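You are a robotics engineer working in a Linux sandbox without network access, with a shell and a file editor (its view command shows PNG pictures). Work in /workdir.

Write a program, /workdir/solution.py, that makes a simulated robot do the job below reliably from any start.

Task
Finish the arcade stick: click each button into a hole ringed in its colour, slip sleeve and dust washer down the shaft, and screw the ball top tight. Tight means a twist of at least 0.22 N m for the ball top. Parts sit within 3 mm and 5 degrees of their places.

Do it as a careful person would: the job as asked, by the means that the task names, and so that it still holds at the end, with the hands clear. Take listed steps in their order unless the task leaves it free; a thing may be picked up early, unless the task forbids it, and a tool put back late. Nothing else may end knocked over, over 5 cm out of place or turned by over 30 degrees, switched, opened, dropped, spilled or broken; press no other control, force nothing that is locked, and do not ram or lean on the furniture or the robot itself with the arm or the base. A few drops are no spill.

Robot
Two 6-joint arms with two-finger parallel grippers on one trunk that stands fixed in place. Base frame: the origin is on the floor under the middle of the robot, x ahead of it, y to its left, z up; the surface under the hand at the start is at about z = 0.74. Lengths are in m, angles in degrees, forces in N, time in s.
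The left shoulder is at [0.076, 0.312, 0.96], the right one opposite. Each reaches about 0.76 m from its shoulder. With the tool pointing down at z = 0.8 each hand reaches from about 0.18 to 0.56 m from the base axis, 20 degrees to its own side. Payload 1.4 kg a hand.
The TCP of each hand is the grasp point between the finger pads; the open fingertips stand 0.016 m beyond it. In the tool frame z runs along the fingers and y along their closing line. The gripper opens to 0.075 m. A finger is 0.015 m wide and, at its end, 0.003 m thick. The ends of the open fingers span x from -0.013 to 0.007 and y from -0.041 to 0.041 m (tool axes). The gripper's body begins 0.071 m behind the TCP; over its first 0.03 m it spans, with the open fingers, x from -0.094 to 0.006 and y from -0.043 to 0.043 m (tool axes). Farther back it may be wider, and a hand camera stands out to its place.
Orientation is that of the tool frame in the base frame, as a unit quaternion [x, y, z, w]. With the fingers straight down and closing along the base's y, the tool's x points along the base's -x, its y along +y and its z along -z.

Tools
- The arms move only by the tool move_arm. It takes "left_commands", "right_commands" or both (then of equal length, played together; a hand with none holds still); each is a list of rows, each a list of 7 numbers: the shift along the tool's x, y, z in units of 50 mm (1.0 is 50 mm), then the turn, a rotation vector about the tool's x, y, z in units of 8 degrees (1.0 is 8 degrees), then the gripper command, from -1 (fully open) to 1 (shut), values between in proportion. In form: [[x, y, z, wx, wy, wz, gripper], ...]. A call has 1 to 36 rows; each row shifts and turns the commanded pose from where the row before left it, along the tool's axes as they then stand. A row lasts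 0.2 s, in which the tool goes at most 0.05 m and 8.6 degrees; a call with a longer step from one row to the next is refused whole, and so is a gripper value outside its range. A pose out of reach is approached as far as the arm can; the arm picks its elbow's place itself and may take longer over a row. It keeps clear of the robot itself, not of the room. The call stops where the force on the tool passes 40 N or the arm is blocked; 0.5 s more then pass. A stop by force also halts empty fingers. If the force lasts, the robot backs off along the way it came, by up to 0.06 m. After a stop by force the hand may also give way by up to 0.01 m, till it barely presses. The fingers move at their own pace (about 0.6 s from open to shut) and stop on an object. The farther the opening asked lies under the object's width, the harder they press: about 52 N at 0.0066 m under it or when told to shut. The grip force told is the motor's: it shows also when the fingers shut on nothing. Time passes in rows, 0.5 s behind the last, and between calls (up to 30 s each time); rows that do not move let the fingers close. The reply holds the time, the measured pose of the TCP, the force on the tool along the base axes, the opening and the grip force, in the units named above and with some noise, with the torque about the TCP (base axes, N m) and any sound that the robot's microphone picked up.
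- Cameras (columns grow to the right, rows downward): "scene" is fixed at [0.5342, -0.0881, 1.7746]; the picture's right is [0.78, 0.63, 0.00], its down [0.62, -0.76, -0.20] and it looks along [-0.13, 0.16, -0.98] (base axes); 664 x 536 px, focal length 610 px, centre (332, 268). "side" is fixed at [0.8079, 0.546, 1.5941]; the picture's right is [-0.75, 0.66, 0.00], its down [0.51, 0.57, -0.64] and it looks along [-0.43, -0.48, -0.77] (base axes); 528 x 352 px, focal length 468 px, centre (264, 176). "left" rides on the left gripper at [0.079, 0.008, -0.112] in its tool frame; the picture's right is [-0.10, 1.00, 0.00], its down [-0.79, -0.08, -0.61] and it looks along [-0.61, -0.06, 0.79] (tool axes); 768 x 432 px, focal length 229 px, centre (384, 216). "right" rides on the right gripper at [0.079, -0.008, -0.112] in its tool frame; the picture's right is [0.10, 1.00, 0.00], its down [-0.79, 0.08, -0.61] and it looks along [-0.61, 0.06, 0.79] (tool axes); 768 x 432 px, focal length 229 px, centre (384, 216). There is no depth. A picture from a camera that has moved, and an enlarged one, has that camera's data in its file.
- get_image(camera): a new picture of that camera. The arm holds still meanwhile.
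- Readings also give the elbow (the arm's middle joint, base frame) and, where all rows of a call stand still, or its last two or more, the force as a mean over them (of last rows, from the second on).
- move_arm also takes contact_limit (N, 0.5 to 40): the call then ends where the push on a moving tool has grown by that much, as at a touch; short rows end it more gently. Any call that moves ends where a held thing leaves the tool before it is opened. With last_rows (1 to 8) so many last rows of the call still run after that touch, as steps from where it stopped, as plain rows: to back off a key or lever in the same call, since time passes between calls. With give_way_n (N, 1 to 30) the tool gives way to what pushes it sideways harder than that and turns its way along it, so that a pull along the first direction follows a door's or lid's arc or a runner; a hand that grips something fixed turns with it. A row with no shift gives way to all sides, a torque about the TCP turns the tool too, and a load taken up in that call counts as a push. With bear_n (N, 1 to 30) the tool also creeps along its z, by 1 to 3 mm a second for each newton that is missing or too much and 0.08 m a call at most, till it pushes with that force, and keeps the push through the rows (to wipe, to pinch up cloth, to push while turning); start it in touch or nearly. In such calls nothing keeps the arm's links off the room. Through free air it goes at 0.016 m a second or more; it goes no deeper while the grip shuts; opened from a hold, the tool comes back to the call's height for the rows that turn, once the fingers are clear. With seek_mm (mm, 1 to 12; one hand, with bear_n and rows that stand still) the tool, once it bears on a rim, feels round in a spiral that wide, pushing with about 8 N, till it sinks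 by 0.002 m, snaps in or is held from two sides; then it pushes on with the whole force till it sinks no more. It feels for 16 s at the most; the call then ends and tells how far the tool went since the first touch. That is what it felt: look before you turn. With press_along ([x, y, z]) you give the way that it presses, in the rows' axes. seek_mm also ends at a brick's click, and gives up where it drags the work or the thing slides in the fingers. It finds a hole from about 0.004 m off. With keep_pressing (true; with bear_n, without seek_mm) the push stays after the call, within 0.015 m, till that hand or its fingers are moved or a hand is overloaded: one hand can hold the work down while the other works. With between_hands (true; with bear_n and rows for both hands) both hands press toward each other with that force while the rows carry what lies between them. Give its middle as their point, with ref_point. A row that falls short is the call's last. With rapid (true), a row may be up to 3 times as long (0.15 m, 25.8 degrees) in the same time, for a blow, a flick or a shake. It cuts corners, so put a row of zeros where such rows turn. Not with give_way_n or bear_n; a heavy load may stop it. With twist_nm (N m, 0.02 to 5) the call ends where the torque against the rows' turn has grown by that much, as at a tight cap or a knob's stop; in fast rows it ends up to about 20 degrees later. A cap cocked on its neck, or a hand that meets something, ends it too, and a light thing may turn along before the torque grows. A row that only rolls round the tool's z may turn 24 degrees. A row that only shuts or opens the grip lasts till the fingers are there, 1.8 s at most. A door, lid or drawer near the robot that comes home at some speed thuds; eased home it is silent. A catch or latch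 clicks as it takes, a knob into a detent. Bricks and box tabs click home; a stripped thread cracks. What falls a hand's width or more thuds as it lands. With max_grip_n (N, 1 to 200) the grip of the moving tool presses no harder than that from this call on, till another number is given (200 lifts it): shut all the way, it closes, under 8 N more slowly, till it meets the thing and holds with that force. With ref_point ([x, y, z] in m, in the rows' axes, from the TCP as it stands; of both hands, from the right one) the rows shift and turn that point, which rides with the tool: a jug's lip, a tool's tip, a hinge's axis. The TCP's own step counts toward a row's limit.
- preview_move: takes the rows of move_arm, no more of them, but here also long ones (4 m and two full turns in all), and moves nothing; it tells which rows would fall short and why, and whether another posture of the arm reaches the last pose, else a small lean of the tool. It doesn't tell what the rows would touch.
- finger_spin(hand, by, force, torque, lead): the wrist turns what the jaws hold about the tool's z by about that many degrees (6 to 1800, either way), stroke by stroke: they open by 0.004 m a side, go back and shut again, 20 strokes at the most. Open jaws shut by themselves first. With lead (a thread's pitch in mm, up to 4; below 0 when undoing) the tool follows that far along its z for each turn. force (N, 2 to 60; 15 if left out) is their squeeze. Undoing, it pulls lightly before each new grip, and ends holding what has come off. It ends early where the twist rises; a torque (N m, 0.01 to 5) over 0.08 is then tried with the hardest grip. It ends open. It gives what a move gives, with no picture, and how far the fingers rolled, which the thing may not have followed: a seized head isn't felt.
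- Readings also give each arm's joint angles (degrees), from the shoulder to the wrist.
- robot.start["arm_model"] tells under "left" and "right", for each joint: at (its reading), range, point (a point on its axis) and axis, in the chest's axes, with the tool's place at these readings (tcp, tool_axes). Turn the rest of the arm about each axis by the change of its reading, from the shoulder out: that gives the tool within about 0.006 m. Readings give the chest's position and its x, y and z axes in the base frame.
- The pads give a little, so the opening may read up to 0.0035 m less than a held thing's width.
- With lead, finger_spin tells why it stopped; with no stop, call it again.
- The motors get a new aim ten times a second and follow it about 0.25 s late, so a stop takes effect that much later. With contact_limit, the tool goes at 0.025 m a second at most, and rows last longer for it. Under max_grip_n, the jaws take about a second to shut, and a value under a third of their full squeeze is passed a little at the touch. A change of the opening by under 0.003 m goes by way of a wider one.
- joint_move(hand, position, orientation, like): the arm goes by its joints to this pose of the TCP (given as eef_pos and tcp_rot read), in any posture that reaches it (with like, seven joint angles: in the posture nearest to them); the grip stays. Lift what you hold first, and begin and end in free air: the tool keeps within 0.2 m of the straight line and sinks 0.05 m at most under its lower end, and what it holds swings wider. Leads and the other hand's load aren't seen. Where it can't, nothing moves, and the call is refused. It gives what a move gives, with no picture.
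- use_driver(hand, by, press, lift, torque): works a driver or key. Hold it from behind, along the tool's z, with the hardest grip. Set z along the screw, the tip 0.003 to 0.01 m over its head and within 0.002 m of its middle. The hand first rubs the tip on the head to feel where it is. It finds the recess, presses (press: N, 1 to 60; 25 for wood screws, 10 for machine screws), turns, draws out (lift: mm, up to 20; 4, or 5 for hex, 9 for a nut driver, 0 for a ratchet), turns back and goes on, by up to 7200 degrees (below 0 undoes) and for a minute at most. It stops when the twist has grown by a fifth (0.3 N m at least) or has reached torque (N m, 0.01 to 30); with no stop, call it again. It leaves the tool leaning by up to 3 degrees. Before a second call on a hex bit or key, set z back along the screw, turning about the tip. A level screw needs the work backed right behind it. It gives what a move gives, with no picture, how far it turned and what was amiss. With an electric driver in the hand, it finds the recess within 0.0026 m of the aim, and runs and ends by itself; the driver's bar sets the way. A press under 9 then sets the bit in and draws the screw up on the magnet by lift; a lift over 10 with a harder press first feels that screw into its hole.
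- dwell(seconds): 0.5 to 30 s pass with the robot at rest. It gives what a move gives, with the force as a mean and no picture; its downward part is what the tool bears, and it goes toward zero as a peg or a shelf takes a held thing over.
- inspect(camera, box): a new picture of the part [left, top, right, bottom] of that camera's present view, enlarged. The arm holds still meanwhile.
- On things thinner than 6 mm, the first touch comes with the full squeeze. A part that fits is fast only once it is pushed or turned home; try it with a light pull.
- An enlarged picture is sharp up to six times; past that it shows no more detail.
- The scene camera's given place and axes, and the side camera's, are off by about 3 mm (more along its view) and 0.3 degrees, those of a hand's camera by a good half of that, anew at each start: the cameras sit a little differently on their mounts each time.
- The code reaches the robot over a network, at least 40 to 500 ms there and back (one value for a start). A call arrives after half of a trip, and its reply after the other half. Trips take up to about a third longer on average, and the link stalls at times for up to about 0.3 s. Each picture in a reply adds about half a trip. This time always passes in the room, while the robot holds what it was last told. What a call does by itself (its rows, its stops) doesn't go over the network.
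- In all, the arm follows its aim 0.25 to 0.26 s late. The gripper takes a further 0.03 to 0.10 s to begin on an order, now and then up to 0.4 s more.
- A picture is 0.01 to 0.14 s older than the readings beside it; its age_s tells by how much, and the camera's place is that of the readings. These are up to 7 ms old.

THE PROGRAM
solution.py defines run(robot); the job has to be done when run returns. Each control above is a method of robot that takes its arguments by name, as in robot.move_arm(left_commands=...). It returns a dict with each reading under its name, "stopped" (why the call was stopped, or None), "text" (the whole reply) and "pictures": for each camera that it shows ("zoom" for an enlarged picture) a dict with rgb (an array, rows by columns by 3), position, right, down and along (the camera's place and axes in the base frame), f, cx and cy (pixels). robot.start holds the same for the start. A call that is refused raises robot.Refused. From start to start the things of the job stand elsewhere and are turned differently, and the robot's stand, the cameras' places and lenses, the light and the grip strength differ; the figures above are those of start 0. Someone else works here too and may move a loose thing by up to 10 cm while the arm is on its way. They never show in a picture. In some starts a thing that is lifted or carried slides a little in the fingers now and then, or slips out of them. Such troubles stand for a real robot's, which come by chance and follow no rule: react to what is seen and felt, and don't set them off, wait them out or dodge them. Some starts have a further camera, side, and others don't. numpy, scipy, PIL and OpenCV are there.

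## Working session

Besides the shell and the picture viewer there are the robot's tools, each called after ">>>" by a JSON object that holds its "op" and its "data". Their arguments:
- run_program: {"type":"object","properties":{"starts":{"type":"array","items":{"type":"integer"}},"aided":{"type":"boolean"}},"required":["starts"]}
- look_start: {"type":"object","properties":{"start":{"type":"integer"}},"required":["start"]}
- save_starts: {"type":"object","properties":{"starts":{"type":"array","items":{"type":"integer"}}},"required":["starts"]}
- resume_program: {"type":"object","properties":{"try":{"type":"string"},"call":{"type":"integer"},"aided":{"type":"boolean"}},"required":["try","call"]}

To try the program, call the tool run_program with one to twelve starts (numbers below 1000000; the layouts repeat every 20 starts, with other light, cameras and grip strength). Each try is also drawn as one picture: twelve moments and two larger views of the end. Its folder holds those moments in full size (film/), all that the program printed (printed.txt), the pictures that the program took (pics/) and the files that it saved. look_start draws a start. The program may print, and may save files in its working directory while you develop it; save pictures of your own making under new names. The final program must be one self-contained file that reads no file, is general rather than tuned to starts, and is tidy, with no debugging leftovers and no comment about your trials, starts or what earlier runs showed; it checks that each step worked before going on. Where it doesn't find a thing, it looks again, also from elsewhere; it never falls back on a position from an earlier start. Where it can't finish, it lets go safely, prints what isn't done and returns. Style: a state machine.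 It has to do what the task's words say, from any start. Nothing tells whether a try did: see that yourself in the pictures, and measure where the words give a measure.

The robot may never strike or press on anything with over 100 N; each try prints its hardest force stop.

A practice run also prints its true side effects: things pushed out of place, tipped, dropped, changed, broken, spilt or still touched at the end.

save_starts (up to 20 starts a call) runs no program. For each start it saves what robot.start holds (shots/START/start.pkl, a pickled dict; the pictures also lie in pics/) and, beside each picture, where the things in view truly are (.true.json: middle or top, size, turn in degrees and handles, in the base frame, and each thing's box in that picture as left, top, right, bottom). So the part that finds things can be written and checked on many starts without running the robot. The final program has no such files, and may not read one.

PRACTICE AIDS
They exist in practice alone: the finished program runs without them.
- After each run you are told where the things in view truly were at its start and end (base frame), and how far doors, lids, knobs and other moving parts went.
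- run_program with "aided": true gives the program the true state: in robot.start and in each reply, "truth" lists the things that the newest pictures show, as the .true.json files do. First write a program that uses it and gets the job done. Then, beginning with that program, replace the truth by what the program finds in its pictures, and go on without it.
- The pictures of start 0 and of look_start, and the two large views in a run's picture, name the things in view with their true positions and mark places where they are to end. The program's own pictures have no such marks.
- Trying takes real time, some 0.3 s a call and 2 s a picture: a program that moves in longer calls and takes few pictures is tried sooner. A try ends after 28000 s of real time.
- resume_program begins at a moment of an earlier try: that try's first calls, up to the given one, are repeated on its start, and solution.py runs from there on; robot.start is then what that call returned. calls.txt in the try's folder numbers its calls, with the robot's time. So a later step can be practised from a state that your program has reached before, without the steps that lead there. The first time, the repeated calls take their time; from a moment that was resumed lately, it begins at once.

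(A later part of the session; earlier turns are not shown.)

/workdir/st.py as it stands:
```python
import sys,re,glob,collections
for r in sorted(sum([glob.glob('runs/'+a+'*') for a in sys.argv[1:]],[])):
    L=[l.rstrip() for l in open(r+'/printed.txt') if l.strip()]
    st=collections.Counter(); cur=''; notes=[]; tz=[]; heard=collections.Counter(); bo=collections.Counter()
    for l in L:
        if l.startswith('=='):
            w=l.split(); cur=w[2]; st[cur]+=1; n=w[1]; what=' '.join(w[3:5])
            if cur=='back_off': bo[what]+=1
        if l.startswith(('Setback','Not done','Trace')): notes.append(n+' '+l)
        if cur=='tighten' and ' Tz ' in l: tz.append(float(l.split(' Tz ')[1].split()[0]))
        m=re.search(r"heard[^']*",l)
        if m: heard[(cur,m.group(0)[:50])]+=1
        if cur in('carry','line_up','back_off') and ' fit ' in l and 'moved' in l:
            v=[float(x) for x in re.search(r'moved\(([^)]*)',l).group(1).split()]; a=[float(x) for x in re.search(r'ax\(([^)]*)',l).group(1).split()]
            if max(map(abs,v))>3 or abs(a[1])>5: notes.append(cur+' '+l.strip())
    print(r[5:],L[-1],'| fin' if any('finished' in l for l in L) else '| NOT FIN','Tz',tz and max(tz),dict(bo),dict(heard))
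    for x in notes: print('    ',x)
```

>>> {"op": "run_program", "data": {"starts": [31408,77129,150210,262331,403552,518773,640994,777015,802240,915462,988695,123452]}}

```text
start 31408: the program ran to its end; ended at 539 s after 526 calls; force stops 0; side effects: none; picture: runs/026_start31408/film.png
truly, at the start (base frame, m): arcade stick case middle [0.426, -0.006, 0.79], turned -94.0 degrees; shaft sleeve middle [0.518, 0.193, 0.761], turned 86.0 degrees; dust washer middle [0.509, 0.243, 0.76], turned 86.0 degrees; red arcade button middle [0.411, -0.195, 0.762], turned 86.0 degrees; green arcade button middle [0.373, 0.188, 0.762], turned 86.0 degrees; yellow arcade button middle [0.343, -0.255, 0.762], turned 86.0 degrees; blue arcade button middle [0.442, 0.248, 0.762], turned 86.0 degrees; blue arcade button middle [0.347, -0.191, 0.762], turned 86.0 degrees; red arcade button middle [0.378, 0.252, 0.762], turned 86.0 degrees; green arcade button middle [0.437, 0.184, 0.762], turned 86.0 degrees; yellow arcade button middle [0.407, -0.259, 0.762], turned 86.0 degrees; white arcade button middle [0.473, -0.2, 0.762], turned 86.0 degrees; white arcade button middle [0.469, -0.263, 0.762], turned 86.0 degrees; ball top middle [0.486, 0.165, 0.764], turned 86.0 degrees; frame bar middle [0.52, 0.669, 0.749], turned -180.0 degrees; red t-shirt middle [0.626, 0.453, 0.809], its own corners (two of the hem, then the upper outer ends) [[0.785, 0.494, 0.798], [0.783, 0.404, 0.8], [0.679, 0.352, 0.809], [0.684, 0.553, 0.808]], the middle of its top edge [0.807, 0.449, 0.785], 28% lying open
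truly, at the end (base frame, m): arcade stick case middle [0.427, -0.005, 0.79], turned -94.0 degrees; shaft sleeve middle [0.427, 0.079, 0.811], turned 56.0 degrees; dust washer middle [0.427, 0.079, 0.799], turned 62.0 degrees; red arcade button middle [0.394, -0.071, 0.792], turned 104.0 degrees; green arcade button middle [0.386, 0.01, 0.792], turned 63.0 degrees; yellow arcade button middle [0.385, -0.111, 0.792], turned 109.0 degrees; blue arcade button middle [0.397, -0.031, 0.792], turned 48.0 degrees; blue arcade button middle [0.44, -0.074, 0.792], turned 96.0 degrees; red arcade button middle [0.431, 0.006, 0.792], turned 55.0 degrees; green arcade button middle [0.431, -0.114, 0.792], turned 54.0 degrees; yellow arcade button middle [0.443, -0.034, 0.792], turned 114.0 degrees; white arcade button middle [0.489, -0.058, 0.792], turned 101.0 degrees; white arcade button middle [0.486, -0.102, 0.792], turned 105.0 degrees; ball top middle [0.426, 0.08, 0.84], turned 122.0 degrees; red t-shirt middle [0.626, 0.453, 0.809], its own corners (two of the hem, then the upper outer ends) [[0.785, 0.494, 0.798], [0.783, 0.404, 0.8], [0.679, 0.352, 0.809], [0.684, 0.553, 0.808]], the middle of its top edge [0.807, 0.449, 0.785], 28% lying open; teal t-shirt middle [0.627, 0.453, 0.789], its own corners (two of the hem, then the upper outer ends) [[0.785, 0.495, 0.786], [0.783, 0.403, 0.787], [0.679, 0.352, 0.788], [0.684, 0.553, 0.788]], the middle of its top edge [0.81, 0.449, 0.781], 29% lying open

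start 77129: the program ran to its end; ended at 727 s after 521 calls; force stops 0; side effects: none; picture: runs/026_start77129/film.png
truly, at the start (base frame, m): arcade stick case middle [0.395, 0.04, 0.79], turned -84.0 degrees; shaft sleeve middle [0.452, 0.252, 0.761], turned 96.0 degrees; dust washer middle [0.435, 0.3, 0.76], turned 96.0 degrees; red arcade button middle [0.413, -0.149, 0.762], turned 96.0 degrees; green arcade button middle [0.31, 0.223, 0.762], turned 96.0 degrees; yellow arcade button middle [0.356, -0.219, 0.762], turned 96.0 degrees; blue arcade button middle [0.367, 0.293, 0.762], turned 96.0 degrees; blue arcade button middle [0.349, -0.155, 0.762], turned 96.0 degrees; red arcade button middle [0.304, 0.286, 0.762], turned 96.0 degrees; green arcade button middle [0.374, 0.229, 0.762], turned 96.0 degrees; yellow arcade button middle [0.42, -0.212, 0.762], turned 96.0 degrees; white arcade button middle [0.475, -0.142, 0.762], turned 96.0 degrees; white arcade button middle [0.481, -0.206, 0.762], turned 96.0 degrees; ball top middle [0.425, 0.22, 0.764], turned 96.0 degrees; kit board middle [0.395, 0.04, 0.751], turned -84.0 degrees; red t-shirt middle [0.627, 0.503, 0.809], its own corners (two of the hem, then the upper outer ends) [[0.785, 0.544, 0.798], [0.783, 0.453, 0.8], [0.68, 0.402, 0.809], [0.684, 0.602, 0.808]], the middle of its top edge [0.807, 0.499, 0.785], 28% lying open
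truly, at the end (base frame, m): arcade stick case middle [0.396, 0.041, 0.79], turned -84.0 degrees; shaft sleeve middle [0.381, 0.124, 0.811], turned 67.0 degrees; dust washer middle [0.382, 0.124, 0.799], turned 68.0 degrees; red arcade button middle [0.375, -0.03, 0.792], turned 113.0 degrees; green arcade button middle [0.353, 0.049, 0.792], turned 72.0 degrees; yellow arcade button middle [0.373, -0.07, 0.792], turned 116.0 degrees; blue arcade button middle [0.371, 0.01, 0.792], turned 56.0 degrees; blue arcade button middle [0.421, -0.025, 0.792], turned 107.0 degrees; red arcade button middle [0.398, 0.053, 0.792], turned 63.0 degrees; green arcade button middle [0.419, -0.065, 0.792], turned 63.0 degrees; yellow arcade button middle [0.416, 0.015, 0.792], turned 124.0 degrees; white arcade button middle [0.466, 0.0, 0.792], turned 111.0 degrees; white arcade button middle [0.471, -0.044, 0.792], turned 113.0 degrees; ball top middle [0.381, 0.125, 0.84], turned 118.0 degrees; red t-shirt middle [0.627, 0.503, 0.809], its own corners (two of the hem, then the upper outer ends) [[0.785, 0.544, 0.798], [0.783, 0.453, 0.8], [0.68, 0.402, 0.809], [0.684, 0.602, 0.808]], the middle of its top edge [0.807, 0.499, 0.785], 28% lying open; teal t-shirt middle [0.627, 0.503, 0.789], its own corners (two of the hem, then the upper outer ends) [[0.785, 0.544, 0.786], [0.783, 0.453, 0.787], [0.68, 0.402, 0.788], [0.684, 0.602, 0.788]], the middle of its top edge [0.81, 0.499, 0.781], 29% lying open

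start 150210: the program ran to its end; ended at 635 s after 524 calls; force stops 0; side effects: none; picture: runs/026_start150210/film.png
truly, at the start (base frame, m): arcade stick case middle [0.434, 0.055, 0.79], turned -83.0 degrees; shaft sleeve middle [0.488, 0.268, 0.761], turned 97.0 degrees; dust washer middle [0.47, 0.315, 0.76], turned 97.0 degrees; red arcade button middle [0.454, -0.134, 0.762], turned 97.0 degrees; green arcade button middle [0.347, 0.237, 0.762], turned 97.0 degrees; yellow arcade button middle [0.397, -0.205, 0.762], turned 97.0 degrees; blue arcade button middle [0.403, 0.307, 0.762], turned 97.0 degrees; blue arcade button middle [0.39, -0.141, 0.762], turned 97.0 degrees; red arcade button middle [0.339, 0.3, 0.762], turned 97.0 degrees; green arcade button middle [0.41, 0.244, 0.762], turned 97.0 degrees; yellow arcade button middle [0.461, -0.197, 0.762], turned 97.0 degrees; white arcade button middle [0.515, -0.127, 0.762], turned 97.0 degrees; white arcade button middle [0.522, -0.19, 0.762], turned 97.0 degrees; ball top middle [0.462, 0.235, 0.764], turned 97.0 degrees; kit board middle [0.434, 0.055, 0.751], turned -83.0 degrees; red t-shirt middle [0.627, 0.503, 0.809], its own corners (two of the hem, then the upper outer ends) [[0.785, 0.544, 0.798], [0.783, 0.453, 0.8], [0.68, 0.402, 0.809], [0.684, 0.602, 0.808]], the middle of its top edge [0.807, 0.499, 0.785], 28% lying open
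truly, at the end (base frame, m): arcade stick case middle [0.434, 0.056, 0.79], turned -84.0 degrees; shaft sleeve middle [0.419, 0.14, 0.811], turned 59.0 degrees; dust washer middle [0.419, 0.14, 0.799], turned 70.0 degrees; red arcade button middle [0.414, -0.014, 0.792], turned 113.0 degrees; green arcade button middle [0.391, 0.064, 0.792], turned 73.0 degrees; yellow arcade button middle [0.412, -0.055, 0.792], turned 114.0 degrees; blue arcade button middle [0.409, 0.025, 0.792], turned 57.0 degrees; blue arcade button middle [0.459, -0.009, 0.792], turned 107.0 degrees; red arcade button middle [0.436, 0.069, 0.792], turned 65.0 degrees; green arcade button middle [0.458, -0.05, 0.792], turned 62.0 degrees; yellow arcade button middle [0.455, 0.031, 0.792], turned 121.0 degrees; white arcade button middle [0.505, 0.016, 0.792], turned 110.0 degrees; white arcade button middle [0.51, -0.028, 0.792], turned 113.0 degrees; ball top middle [0.418, 0.14, 0.84], turned 123.0 degrees; red t-shirt middle [0.627, 0.503, 0.809], its own corners (two of the hem, then the upper outer ends) [[0.785, 0.544, 0.798], [0.783, 0.453, 0.8], [0.68, 0.402, 0.809], [0.684, 0.602, 0.808]], the middle of its top edge [0.807, 0.499, 0.785], 28% lying open; teal t-shirt middle [0.627, 0.503, 0.789], its own corners (two of the hem, then the upper outer ends) [[0.785, 0.544, 0.786], [0.783, 0.453, 0.787], [0.68, 0.402, 0.788], [0.684, 0.602, 0.788]], the middle of its top edge [0.81, 0.499, 0.781], 29% lying open

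start 262331: the program ran to its end; ended at 642 s after 517 calls; force stops 0; side effects: none; picture: runs/026_start262331/film.png
truly, at the start (base frame, m): arcade stick case middle [0.424, -0.055, 0.79], turned -91.0 degrees; shaft sleeve middle [0.506, 0.148, 0.761], turned 89.0 degrees; dust washer middle [0.495, 0.197, 0.76], turned 89.0 degrees; red arcade button middle [0.418, -0.245, 0.762], turned 89.0 degrees; green arcade button middle [0.361, 0.136, 0.762], turned 89.0 degrees; yellow arcade button middle [0.353, -0.308, 0.762], turned 89.0 degrees; blue arcade button middle [0.427, 0.199, 0.762], turned 89.0 degrees; blue arcade button middle [0.354, -0.244, 0.762], turned 89.0 degrees; red arcade button middle [0.363, 0.2, 0.762], turned 89.0 degrees; green arcade button middle [0.425, 0.135, 0.762], turned 89.0 degrees; yellow arcade button middle [0.417, -0.309, 0.762], turned 89.0 degrees; white arcade button middle [0.48, -0.246, 0.762], turned 89.0 degrees; white arcade button middle [0.479, -0.31, 0.762], turned 89.0 degrees; ball top middle [0.475, 0.119, 0.764], turned 89.0 degrees; frame bar middle [0.52, 0.619, 0.749], turned -180.0 degrees; red t-shirt middle [0.626, 0.403, 0.809], its own corners (two of the hem, then the upper outer ends) [[0.785, 0.444, 0.798], [0.783, 0.354, 0.8], [0.679, 0.302, 0.809], [0.684, 0.503, 0.808]], the middle of its top edge [0.807, 0.399, 0.785], 28% lying open
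truly, at the end (base frame, m): arcade stick case middle [0.424, -0.055, 0.79], turned -91.0 degrees; shaft sleeve middle [0.42, 0.03, 0.811], turned 36.0 degrees; dust washer middle [0.42, 0.03, 0.799], turned 66.0 degrees; red arcade button middle [0.395, -0.122, 0.792], turned 108.0 degrees; green arcade button middle [0.434, -0.163, 0.792], turned 53.0 degrees; yellow arcade button middle [0.388, -0.162, 0.792], turned 114.0 degrees; blue arcade button middle [0.396, -0.082, 0.792], turned 55.0 degrees; blue arcade button middle [0.441, -0.123, 0.792], turned 103.0 degrees; red arcade button middle [0.428, -0.043, 0.792], turned 64.0 degrees; green arcade button middle [0.382, -0.042, 0.792], turned 67.0 degrees; yellow arcade button middle [0.442, -0.083, 0.792], turned 122.0 degrees; white arcade button middle [0.489, -0.104, 0.792], turned 105.0 degrees; white arcade button middle [0.488, -0.148, 0.792], turned 110.0 degrees; ball top middle [0.42, 0.03, 0.84], turned -49.0 degrees; red t-shirt middle [0.626, 0.403, 0.809], its own corners (two of the hem, then the upper outer ends) [[0.785, 0.444, 0.798], [0.783, 0.354, 0.8], [0.679, 0.302, 0.809], [0.684, 0.503, 0.808]], the middle of its top edge [0.807, 0.399, 0.785], 28% lying open; teal t-shirt middle [0.627, 0.403, 0.789], its own corners (two of the hem, then the upper outer ends) [[0.785, 0.445, 0.786], [0.783, 0.353, 0.787], [0.679, 0.302, 0.788], [0.684, 0.503, 0.788]], the middle of its top edge [0.81, 0.399, 0.781], 29% lying open

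start 403552: the program ran to its end; ended at 719 s after 683 calls; force stops 0; side effects: none; picture: runs/026_start403552/film.png
truly, at the start (base frame, m): arcade stick case middle [0.486, 0.09, 0.79], turned -87.0 degrees; shaft sleeve middle [0.551, 0.3, 0.761], turned 93.0 degrees; dust washer middle [0.536, 0.348, 0.76], turned 93.0 degrees; red arcade button middle [0.495, -0.099, 0.762], turned 93.0 degrees; green arcade button middle [0.408, 0.276, 0.762], turned 93.0 degrees; yellow arcade button middle [0.435, -0.167, 0.762], turned 93.0 degrees; blue arcade button middle [0.468, 0.344, 0.762], turned 93.0 degrees; blue arcade button middle [0.431, -0.103, 0.762], turned 93.0 degrees; red arcade button middle [0.405, 0.34, 0.762], turned 93.0 degrees; green arcade button middle [0.472, 0.28, 0.762], turned 93.0 degrees; yellow arcade button middle [0.499, -0.163, 0.762], turned 93.0 degrees; white arcade button middle [0.557, -0.096, 0.762], turned 93.0 degrees; white arcade button middle [0.561, -0.16, 0.762], turned 93.0 degrees; ball top middle [0.523, 0.268, 0.764], turned 93.0 degrees; kit board middle [0.486, 0.09, 0.751], turned -87.0 degrees
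truly, at the end (base frame, m): arcade stick case middle [0.486, 0.092, 0.79], turned -86.0 degrees; shaft sleeve middle [0.475, 0.176, 0.811], turned 63.0 degrees; dust washer middle [0.475, 0.176, 0.799], turned 70.0 degrees; red arcade button middle [0.462, 0.022, 0.792], turned 106.0 degrees; green arcade button middle [0.443, 0.101, 0.792], turned 71.0 degrees; yellow arcade button middle [0.458, -0.018, 0.792], turned 110.0 degrees; blue arcade button middle [0.46, 0.062, 0.792], turned 57.0 degrees; blue arcade button middle [0.508, 0.025, 0.792], turned 102.0 degrees; red arcade button middle [0.489, 0.104, 0.792], turned 62.0 degrees; green arcade button middle [0.504, -0.015, 0.792], turned 62.0 degrees; yellow arcade button middle [0.505, 0.065, 0.792], turned 123.0 degrees; white arcade button middle [0.555, 0.048, 0.792], turned 106.0 degrees; white arcade button middle [0.557, 0.004, 0.792], turned 108.0 degrees; ball top middle [0.475, 0.176, 0.84], turned -18.0 degrees

start 518773: the program ran to its end; ended at 638 s after 527 calls; force stops 0; side effects: none; picture: runs/026_start518773/film.png
truly, at the start (base frame, m): arcade stick case middle [0.441, 0.099, 0.79], turned -96.0 degrees; shaft sleeve middle [0.541, 0.294, 0.761], turned 84.0 degrees; dust washer middle [0.534, 0.344, 0.76], turned 84.0 degrees; red arcade button middle [0.419, -0.09, 0.762], turned 84.0 degrees; green arcade button middle [0.396, 0.295, 0.762], turned 84.0 degrees; yellow arcade button middle [0.349, -0.147, 0.762], turned 84.0 degrees; blue arcade button middle [0.466, 0.352, 0.762], turned 84.0 degrees; blue arcade button middle [0.356, -0.083, 0.762], turned 84.0 degrees; red arcade button middle [0.403, 0.358, 0.762], turned 84.0 degrees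; green arcade button middle [0.46, 0.288, 0.762], turned 84.0 degrees; yellow arcade button middle [0.412, -0.153, 0.762], turned 84.0 degrees; white arcade button middle [0.481, -0.096, 0.762], turned 84.0 degrees; white arcade button middle [0.474, -0.16, 0.762], turned 84.0 degrees; ball top middle [0.508, 0.268, 0.764], turned 84.0 degrees; kit board middle [0.441, 0.099, 0.751], turned -96.0 degrees
truly, at the end (base frame, m): arcade stick case middle [0.442, 0.1, 0.79], turned -96.0 degrees; shaft sleeve middle [0.445, 0.185, 0.811], turned 65.0 degrees; dust washer middle [0.446, 0.185, 0.799], turned 62.0 degrees; red arcade button middle [0.406, 0.035, 0.792], turned 98.0 degrees; green arcade button middle [0.401, 0.116, 0.792], turned 56.0 degrees; yellow arcade button middle [0.457, 0.07, 0.792], turned 111.0 degrees; blue arcade button middle [0.411, 0.075, 0.792], turned 46.0 degrees; blue arcade button middle [0.452, 0.03, 0.792], turned 101.0 degrees; red arcade button middle [0.447, 0.111, 0.792], turned 48.0 degrees; green arcade button middle [0.442, -0.009, 0.792], turned 46.0 degrees; yellow arcade button middle [0.396, -0.004, 0.792], turned 101.0 degrees; white arcade button middle [0.502, 0.045, 0.792], turned 95.0 degrees; white arcade button middle [0.497, 0.001, 0.792], turned 99.0 degrees; ball top middle [0.445, 0.185, 0.84], turned -21.0 degrees

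start 640994: the program ran to its end; ended at 543 s after 518 calls; force stops 0; side effects: none; picture: runs/026_start640994/film.png
truly, at the start (base frame, m): arcade stick case middle [0.441, 0.009, 0.79], turned -89.0 degrees; shaft sleeve middle [0.514, 0.216, 0.761], turned 91.0 degrees; dust washer middle [0.501, 0.264, 0.76], turned 91.0 degrees; red arcade button middle [0.443, -0.181, 0.762], turned 91.0 degrees; green arcade button middle [0.37, 0.197, 0.762], turned 91.0 degrees; yellow arcade button middle [0.381, -0.247, 0.762], turned 91.0 degrees; blue arcade button middle [0.433, 0.263, 0.762], turned 91.0 degrees; blue arcade button middle [0.379, -0.183, 0.762], turned 91.0 degrees; red arcade button middle [0.369, 0.261, 0.762], turned 91.0 degrees; green arcade button middle [0.434, 0.199, 0.762], turned 91.0 degrees; yellow arcade button middle [0.445, -0.245, 0.762], turned 91.0 degrees; white arcade button middle [0.505, -0.18, 0.762], turned 91.0 degrees; white arcade button middle [0.507, -0.244, 0.762], turned 91.0 degrees; ball top middle [0.484, 0.185, 0.764], turned 91.0 degrees; frame bar middle [0.52, 0.669, 0.749], turned -180.0 degrees; red t-shirt middle [0.626, 0.453, 0.809], its own corners (two of the hem, then the upper outer ends) [[0.785, 0.494, 0.798], [0.783, 0.404, 0.8], [0.679, 0.352, 0.809], [0.684, 0.553, 0.808]], the middle of its top edge [0.807, 0.449, 0.785], 28% lying open
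truly, at the end (base frame, m): arcade stick case middle [0.441, 0.009, 0.79], turned -89.0 degrees; shaft sleeve middle [0.433, 0.094, 0.811], turned 56.0 degrees; dust washer middle [0.433, 0.093, 0.799], turned 67.0 degrees; red arcade button middle [0.415, -0.06, 0.792], turned 108.0 degrees; green arcade button middle [0.399, 0.02, 0.792], turned 69.0 degrees; yellow arcade button middle [0.41, -0.1, 0.792], turned 112.0 degrees; blue arcade button middle [0.414, -0.02, 0.792], turned 55.0 degrees; blue arcade button middle [0.461, -0.058, 0.792], turned 102.0 degrees; red arcade button middle [0.445, 0.021, 0.792], turned 62.0 degrees; green arcade button middle [0.456, -0.099, 0.792], turned 61.0 degrees; yellow arcade button middle [0.46, -0.018, 0.792], turned 118.0 degrees; white arcade button middle [0.508, -0.037, 0.792], turned 106.0 degrees; white arcade button middle [0.509, -0.081, 0.792], turned 109.0 degrees; ball top middle [0.433, 0.094, 0.84], turned 118.0 degrees; red t-shirt middle [0.626, 0.453, 0.809], its own corners (two of the hem, then the upper outer ends) [[0.785, 0.494, 0.798], [0.783, 0.404, 0.8], [0.679, 0.352, 0.809], [0.684, 0.553, 0.808]], the middle of its top edge [0.807, 0.449, 0.785], 28% lying open; teal t-shirt middle [0.627, 0.453, 0.789], its own corners (two of the hem, then the upper outer ends) [[0.785, 0.495, 0.786], [0.783, 0.403, 0.787], [0.679, 0.352, 0.788], [0.684, 0.553, 0.788]], the middle of its top edge [0.81, 0.449, 0.781], 29% lying open

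start 777015: the program ran to its end; ended at 709 s after 633 calls; force stops 0; side effects: none; picture: runs/026_start777015/film.png
truly, at the start (base frame, m): arcade stick case middle [0.484, -0.049, 0.79], turned -85.0 degrees; shaft sleeve middle [0.544, 0.162, 0.761], turned 95.0 degrees; dust washer middle [0.527, 0.21, 0.76], turned 95.0 degrees; red arcade button middle [0.499, -0.239, 0.762], turned 95.0 degrees; green arcade button middle [0.401, 0.134, 0.762], turned 95.0 degrees; yellow arcade button middle [0.44, -0.308, 0.762], turned 95.0 degrees; blue arcade button middle [0.46, 0.204, 0.762], turned 95.0 degrees; blue arcade button middle [0.435, -0.244, 0.762], turned 95.0 degrees; red arcade button middle [0.396, 0.198, 0.762], turned 95.0 degrees; green arcade button middle [0.465, 0.14, 0.762], turned 95.0 degrees; yellow arcade button middle [0.504, -0.302, 0.762], turned 95.0 degrees; white arcade button middle [0.56, -0.233, 0.762], turned 95.0 degrees; white arcade button middle [0.566, -0.297, 0.762], turned 95.0 degrees; ball top middle [0.516, 0.129, 0.764], turned 95.0 degrees; orange block middle [0.48, 0.727, 0.77], turned -90.0 degrees; frame bar middle [0.57, 0.668, 0.749], turned -180.0 degrees
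truly, at the end (base frame, m): arcade stick case middle [0.484, -0.05, 0.79], turned -85.0 degrees; shaft sleeve middle [0.471, 0.034, 0.811], turned 43.0 degrees; dust washer middle [0.471, 0.034, 0.799], turned 73.0 degrees; red arcade button middle [0.462, -0.12, 0.792], turned 110.0 degrees; green arcade button middle [0.506, -0.157, 0.792], turned 62.0 degrees; yellow arcade button middle [0.46, -0.16, 0.792], turned 114.0 degrees; blue arcade button middle [0.459, -0.08, 0.792], turned 64.0 degrees; blue arcade button middle [0.508, -0.116, 0.792], turned 108.0 degrees; red arcade button middle [0.487, -0.038, 0.792], turned 74.0 degrees; green arcade button middle [0.442, -0.042, 0.792], turned 74.0 degrees; yellow arcade button middle [0.505, -0.076, 0.792], turned 128.0 degrees; white arcade button middle [0.554, -0.092, 0.792], turned 110.0 degrees; white arcade button middle [0.558, -0.136, 0.792], turned 106.0 degrees; ball top middle [0.471, 0.034, 0.84], turned 90.0 degrees

start 802240: the program ran to its end; ended at 725 s after 512 calls; force stops 0; side effects: none; picture: runs/026_start802240/film.png
truly, at the start (base frame, m): arcade stick case middle [0.486, 0.047, 0.79], turned -88.0 degrees; shaft sleeve middle [0.557, 0.254, 0.761], turned 92.0 degrees; dust washer middle [0.543, 0.303, 0.76], turned 92.0 degrees; red arcade button middle [0.491, -0.143, 0.762], turned 92.0 degrees; green arcade button middle [0.413, 0.234, 0.762], turned 92.0 degrees; yellow arcade button middle [0.429, -0.21, 0.762], turned 92.0 degrees; blue arcade button middle [0.475, 0.3, 0.762], turned 92.0 degrees; blue arcade button middle [0.427, -0.146, 0.762], turned 92.0 degrees; red arcade button middle [0.411, 0.298, 0.762], turned 92.0 degrees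; green arcade button middle [0.477, 0.236, 0.762], turned 92.0 degrees; yellow arcade button middle [0.493, -0.207, 0.762], turned 92.0 degrees; white arcade button middle [0.553, -0.141, 0.762], turned 92.0 degrees; white arcade button middle [0.555, -0.205, 0.762], turned 92.0 degrees; ball top middle [0.528, 0.223, 0.764], turned 92.0 degrees
truly, at the end (base frame, m): arcade stick case middle [0.486, 0.047, 0.79], turned -88.0 degrees; shaft sleeve middle [0.478, 0.132, 0.811], turned 61.0 degrees; dust washer middle [0.478, 0.132, 0.799], turned 70.0 degrees; red arcade button middle [0.461, -0.022, 0.792], turned 106.0 degrees; green arcade button middle [0.444, 0.058, 0.792], turned 70.0 degrees; yellow arcade button middle [0.456, -0.062, 0.792], turned 109.0 degrees; blue arcade button middle [0.459, 0.018, 0.792], turned 57.0 degrees; blue arcade button middle [0.507, -0.02, 0.792], turned 101.0 degrees; red arcade button middle [0.49, 0.06, 0.792], turned 62.0 degrees; green arcade button middle [0.502, -0.06, 0.792], turned 61.0 degrees; yellow arcade button middle [0.505, 0.02, 0.792], turned 116.0 degrees; white arcade button middle [0.554, 0.002, 0.792], turned 106.0 degrees; white arcade button middle [0.556, -0.042, 0.792], turned 108.0 degrees; ball top middle [0.477, 0.132, 0.84], turned 131.0 degrees

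start 915462: the program ran to its end; ended at 691 s after 501 calls; force stops 0; side effects: none; picture: runs/026_start915462/film.png
truly, at the start (base frame, m): arcade stick case middle [0.481, -0.024, 0.79], turned -88.0 degrees; shaft sleeve middle [0.551, 0.184, 0.761], turned 92.0 degrees; dust washer middle [0.537, 0.232, 0.76], turned 92.0 degrees; red arcade button middle [0.487, -0.214, 0.762], turned 92.0 degrees; green arcade button middle [0.408, 0.163, 0.762], turned 92.0 degrees; yellow arcade button middle [0.426, -0.281, 0.762], turned 92.0 degrees; blue arcade button middle [0.469, 0.229, 0.762], turned 92.0 degrees; blue arcade button middle [0.423, -0.217, 0.762], turned 92.0 degrees; red arcade button middle [0.405, 0.227, 0.762], turned 92.0 degrees; green arcade button middle [0.472, 0.165, 0.762], turned 92.0 degrees; yellow arcade button middle [0.49, -0.278, 0.762], turned 92.0 degrees; white arcade button middle [0.549, -0.212, 0.762], turned 92.0 degrees; white arcade button middle [0.552, -0.276, 0.762], turned 92.0 degrees; ball top middle [0.522, 0.152, 0.764], turned 92.0 degrees
truly, at the end (base frame, m): arcade stick case middle [0.481, -0.024, 0.79], turned -88.0 degrees; shaft sleeve middle [0.472, 0.061, 0.811], turned 100.0 degrees; dust washer middle [0.473, 0.061, 0.799], turned 71.0 degrees; red arcade button middle [0.456, -0.093, 0.792], turned 108.0 degrees; green arcade button middle [0.498, -0.131, 0.792], turned 60.0 degrees; yellow arcade button middle [0.452, -0.133, 0.792], turned 113.0 degrees; blue arcade button middle [0.455, -0.053, 0.792], turned 60.0 degrees; blue arcade button middle [0.502, -0.091, 0.792], turned 104.0 degrees; red arcade button middle [0.485, -0.012, 0.792], turned 67.0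 degrees; green arcade button middle [0.439, -0.013, 0.792], turned 70.0 degrees; yellow arcade button middle [0.5, -0.051, 0.792], turned 119.0 degrees; white arcade button middle [0.549, -0.069, 0.792], turned 106.0 degrees; white arcade button middle [0.551, -0.113, 0.792], turned 109.0 degrees; ball top middle [0.472, 0.061, 0.84], turned 106.0 degrees

start 988695: the program ran to its end; ended at 716 s after 568 calls; force stops 0; side effects: none; picture: runs/026_start988695/film.png
truly, at the start (base frame, m): arcade stick case middle [0.484, -0.049, 0.79], turned -85.0 degrees; shaft sleeve middle [0.544, 0.162, 0.761], turned 95.0 degrees; dust washer middle [0.527, 0.21, 0.76], turned 95.0 degrees; red arcade button middle [0.499, -0.239, 0.762], turned 95.0 degrees; green arcade button middle [0.401, 0.134, 0.762], turned 95.0 degrees; yellow arcade button middle [0.44, -0.308, 0.762], turned 95.0 degrees; blue arcade button middle [0.46, 0.204, 0.762], turned 95.0 degrees; blue arcade button middle [0.435, -0.244, 0.762], turned 95.0 degrees; red arcade button middle [0.396, 0.198, 0.762], turned 95.0 degrees; green arcade button middle [0.465, 0.14, 0.762], turned 95.0 degrees; yellow arcade button middle [0.504, -0.302, 0.762], turned 95.0 degrees; white arcade button middle [0.56, -0.233, 0.762], turned 95.0 degrees; white arcade button middle [0.566, -0.297, 0.762], turned 95.0 degrees; ball top middle [0.516, 0.129, 0.764], turned 95.0 degrees; orange block middle [0.48, 0.727, 0.77], turned -90.0 degrees; frame bar middle [0.57, 0.619, 0.749], turned -180.0 degrees
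truly, at the end (base frame, m): arcade stick case middle [0.484, -0.05, 0.79], turned -85.0 degrees; shaft sleeve middle [0.471, 0.034, 0.811], turned 43.0 degrees; dust washer middle [0.472, 0.034, 0.799], turned 74.0 degrees; red arcade button middle [0.462, -0.12, 0.792], turned 111.0 degrees; green arcade button middle [0.506, -0.156, 0.792], turned 61.0 degrees; yellow arcade button middle [0.46, -0.16, 0.792], turned 116.0 degrees; blue arcade button middle [0.459, -0.08, 0.792], turned 63.0 degrees; blue arcade button middle [0.508, -0.116, 0.792], turned 108.0 degrees; red arcade button middle [0.487, -0.037, 0.792], turned 73.0 degrees; green arcade button middle [0.441, -0.041, 0.792], turned 75.0 degrees; yellow arcade button middle [0.505, -0.076, 0.792], turned 123.0 degrees; white arcade button middle [0.554, -0.092, 0.792], turned 111.0 degrees; white arcade button middle [0.558, -0.136, 0.792], turned 113.0 degrees; ball top middle [0.471, 0.035, 0.84], turned 99.0 degrees

start 123452: the program ran to its end; ended at 686 s after 602 calls; force stops 0; side effects: none; picture: runs/026_start123452/film.png
truly, at the start (base frame, m): arcade stick case middle [0.486, 0.091, 0.79], turned -87.0 degrees; shaft sleeve middle [0.551, 0.3, 0.761], turned 93.0 degrees; dust washer middle [0.536, 0.348, 0.76], turned 93.0 degrees; red arcade button middle [0.495, -0.099, 0.762], turned 93.0 degrees; green arcade button middle [0.408, 0.276, 0.762], turned 93.0 degrees; yellow arcade button middle [0.435, -0.167, 0.762], turned 93.0 degrees; blue arcade button middle [0.468, 0.344, 0.762], turned 93.0 degrees; blue arcade button middle [0.431, -0.103, 0.762], turned 93.0 degrees; red arcade button middle [0.404, 0.34, 0.762], turned 93.0 degrees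; green arcade button middle [0.472, 0.28, 0.762], turned 93.0 degrees; yellow arcade button middle [0.499, -0.163, 0.762], turned 93.0 degrees; white arcade button middle [0.557, -0.095, 0.762], turned 93.0 degrees; white arcade button middle [0.561, -0.159, 0.762], turned 93.0 degrees; ball top middle [0.523, 0.268, 0.764], turned 93.0 degrees
truly, at the end (base frame, m): arcade stick case middle [0.486, 0.091, 0.79], turned -87.0 degrees; shaft sleeve middle [0.476, 0.175, 0.811], turned 64.0 degrees; dust washer middle [0.476, 0.175, 0.799], turned 70.0 degrees; red arcade button middle [0.462, 0.022, 0.792], turned 93.0 degrees; green arcade button middle [0.443, 0.101, 0.792], turned 70.0 degrees; yellow arcade button middle [0.458, -0.019, 0.792], turned 110.0 degrees; blue arcade button middle [0.46, 0.062, 0.792], turned 56.0 degrees; blue arcade button middle [0.508, 0.024, 0.792], turned 101.0 degrees; red arcade button middle [0.489, 0.103, 0.792], turned 62.0 degrees; green arcade button middle [0.504, -0.016, 0.792], turned 61.0 degrees; yellow arcade button middle [0.506, 0.064, 0.792], turned 116.0 degrees; white arcade button middle [0.555, 0.047, 0.792], turned 106.0 degrees; white arcade button middle [0.557, 0.003, 0.792], turned 109.0 degrees; ball top middle [0.475, 0.176, 0.84], turned 130.0 degrees
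```

```bash
cd /workdir && cp final_v1.py solution.py && python st.py 026 | cut -c1-200
```

```text
026_start123452 END calls 602 wall 812 | fin Tz 0.45 {'green button': 1, 'blue button': 1} {('press', 'heard: snap'): 10}
     #88 Setback in approach: the red button isn't where it was seen
     #371 Setback in approach: the sleeve isn't where it was seen
026_start150210 END calls 524 wall 757 | fin Tz 0.45 {'blue button': 1, 'green button': 1} {('press', 'heard: snap'): 10}
026_start262331 END calls 517 wall 774 | fin Tz 0.48 {'green button': 1} {('press', 'heard: snap'): 10}
     #122 Setback in approach: the yellow button isn't where it was seen
026_start31408 END calls 526 wall 684 | fin Tz 0.45 {'blue button': 1} {('press', 'heard: snap'): 10}
     #272 Setback in press: the green button hasn't clicked in
026_start403552 END calls 683 wall 921 | fin Tz 0.46 {'white button': 9, 'sleeve left': 4} {('press', 'heard: snap'): 10}
     #101 Setback in approach: the yellow button isn't where it was seen
     #221 Setback in back_off: the white button doesn't go on
026_start518773 END calls 527 wall 744 | fin Tz 0.47 {'yellow button': 1, 'sleeve left': 1} {('press', 'heard: snap'): 10}
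026_start640994 END calls 518 wall 689 | fin Tz 0.46 {} {('press', 'heard: snap'): 10}
026_start77129 END calls 521 wall 829 | fin Tz 0.48 {'sleeve left': 1} {('press', 'heard: snap'): 10}
026_start777015 END calls 633 wall 921 | fin Tz 0.7 {'yellow button': 1, 'red button': 1, 'sleeve left': 1} {('press', 'heard: snap'): 10}
     #193 Setback in approach: the white button isn't where it was seen
026_start802240 END calls 512 wall 815 | fin Tz 0.46 {'ball top': 1} {('press', 'heard: snap'): 10}
026_start915462 END calls 501 wall 777 | fin Tz 0.5 {} {('press', 'heard: snap'): 10}
026_start988695 END calls 568 wall 864 | fin Tz 0.48 {'green button': 2} {('press', 'heard: snap'): 10}
```

```bash
cd /workdir && md5sum solution.py final_v1.py && wc -l solution.py && ls && ls tries 2>/dev/null | tail -30
```

```text
ccfe6a747116c9d811309685be0dc0fc  solution.py
ccfe6a747116c9d811309685be0dc0fc  final_v1.py
1483 solution.py
__pycache__
dv.py
exp0.py
final_v1.py
geo0.py
lg.py
lib0.py
mk.sh
mont.py
pics
runs
shots
solution.py
sor0.py
src
src_bak1
src_bak2
src_bak3
src_bak4
src_bak5
src_bak6
st.py
st2.py
st3.py
st4.py
st5.py
st6.py
st7.py
start0
sub.py
t1.py
t10.py
t11.py
t12.py
t2.py
t20.py
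t21.py
t22.py
t23.py
t24.pkl
t24.py
t25.py
t26.py
t27.py
t28.py
t29.py
t3.py
t30.py
t31.py
t32.py
t33.py
t34.py
t4.py
t5.py
t6.py
t7.py
t8.py
t9.py
tr.sh
v.png
v_walls.png
vis0.py
```

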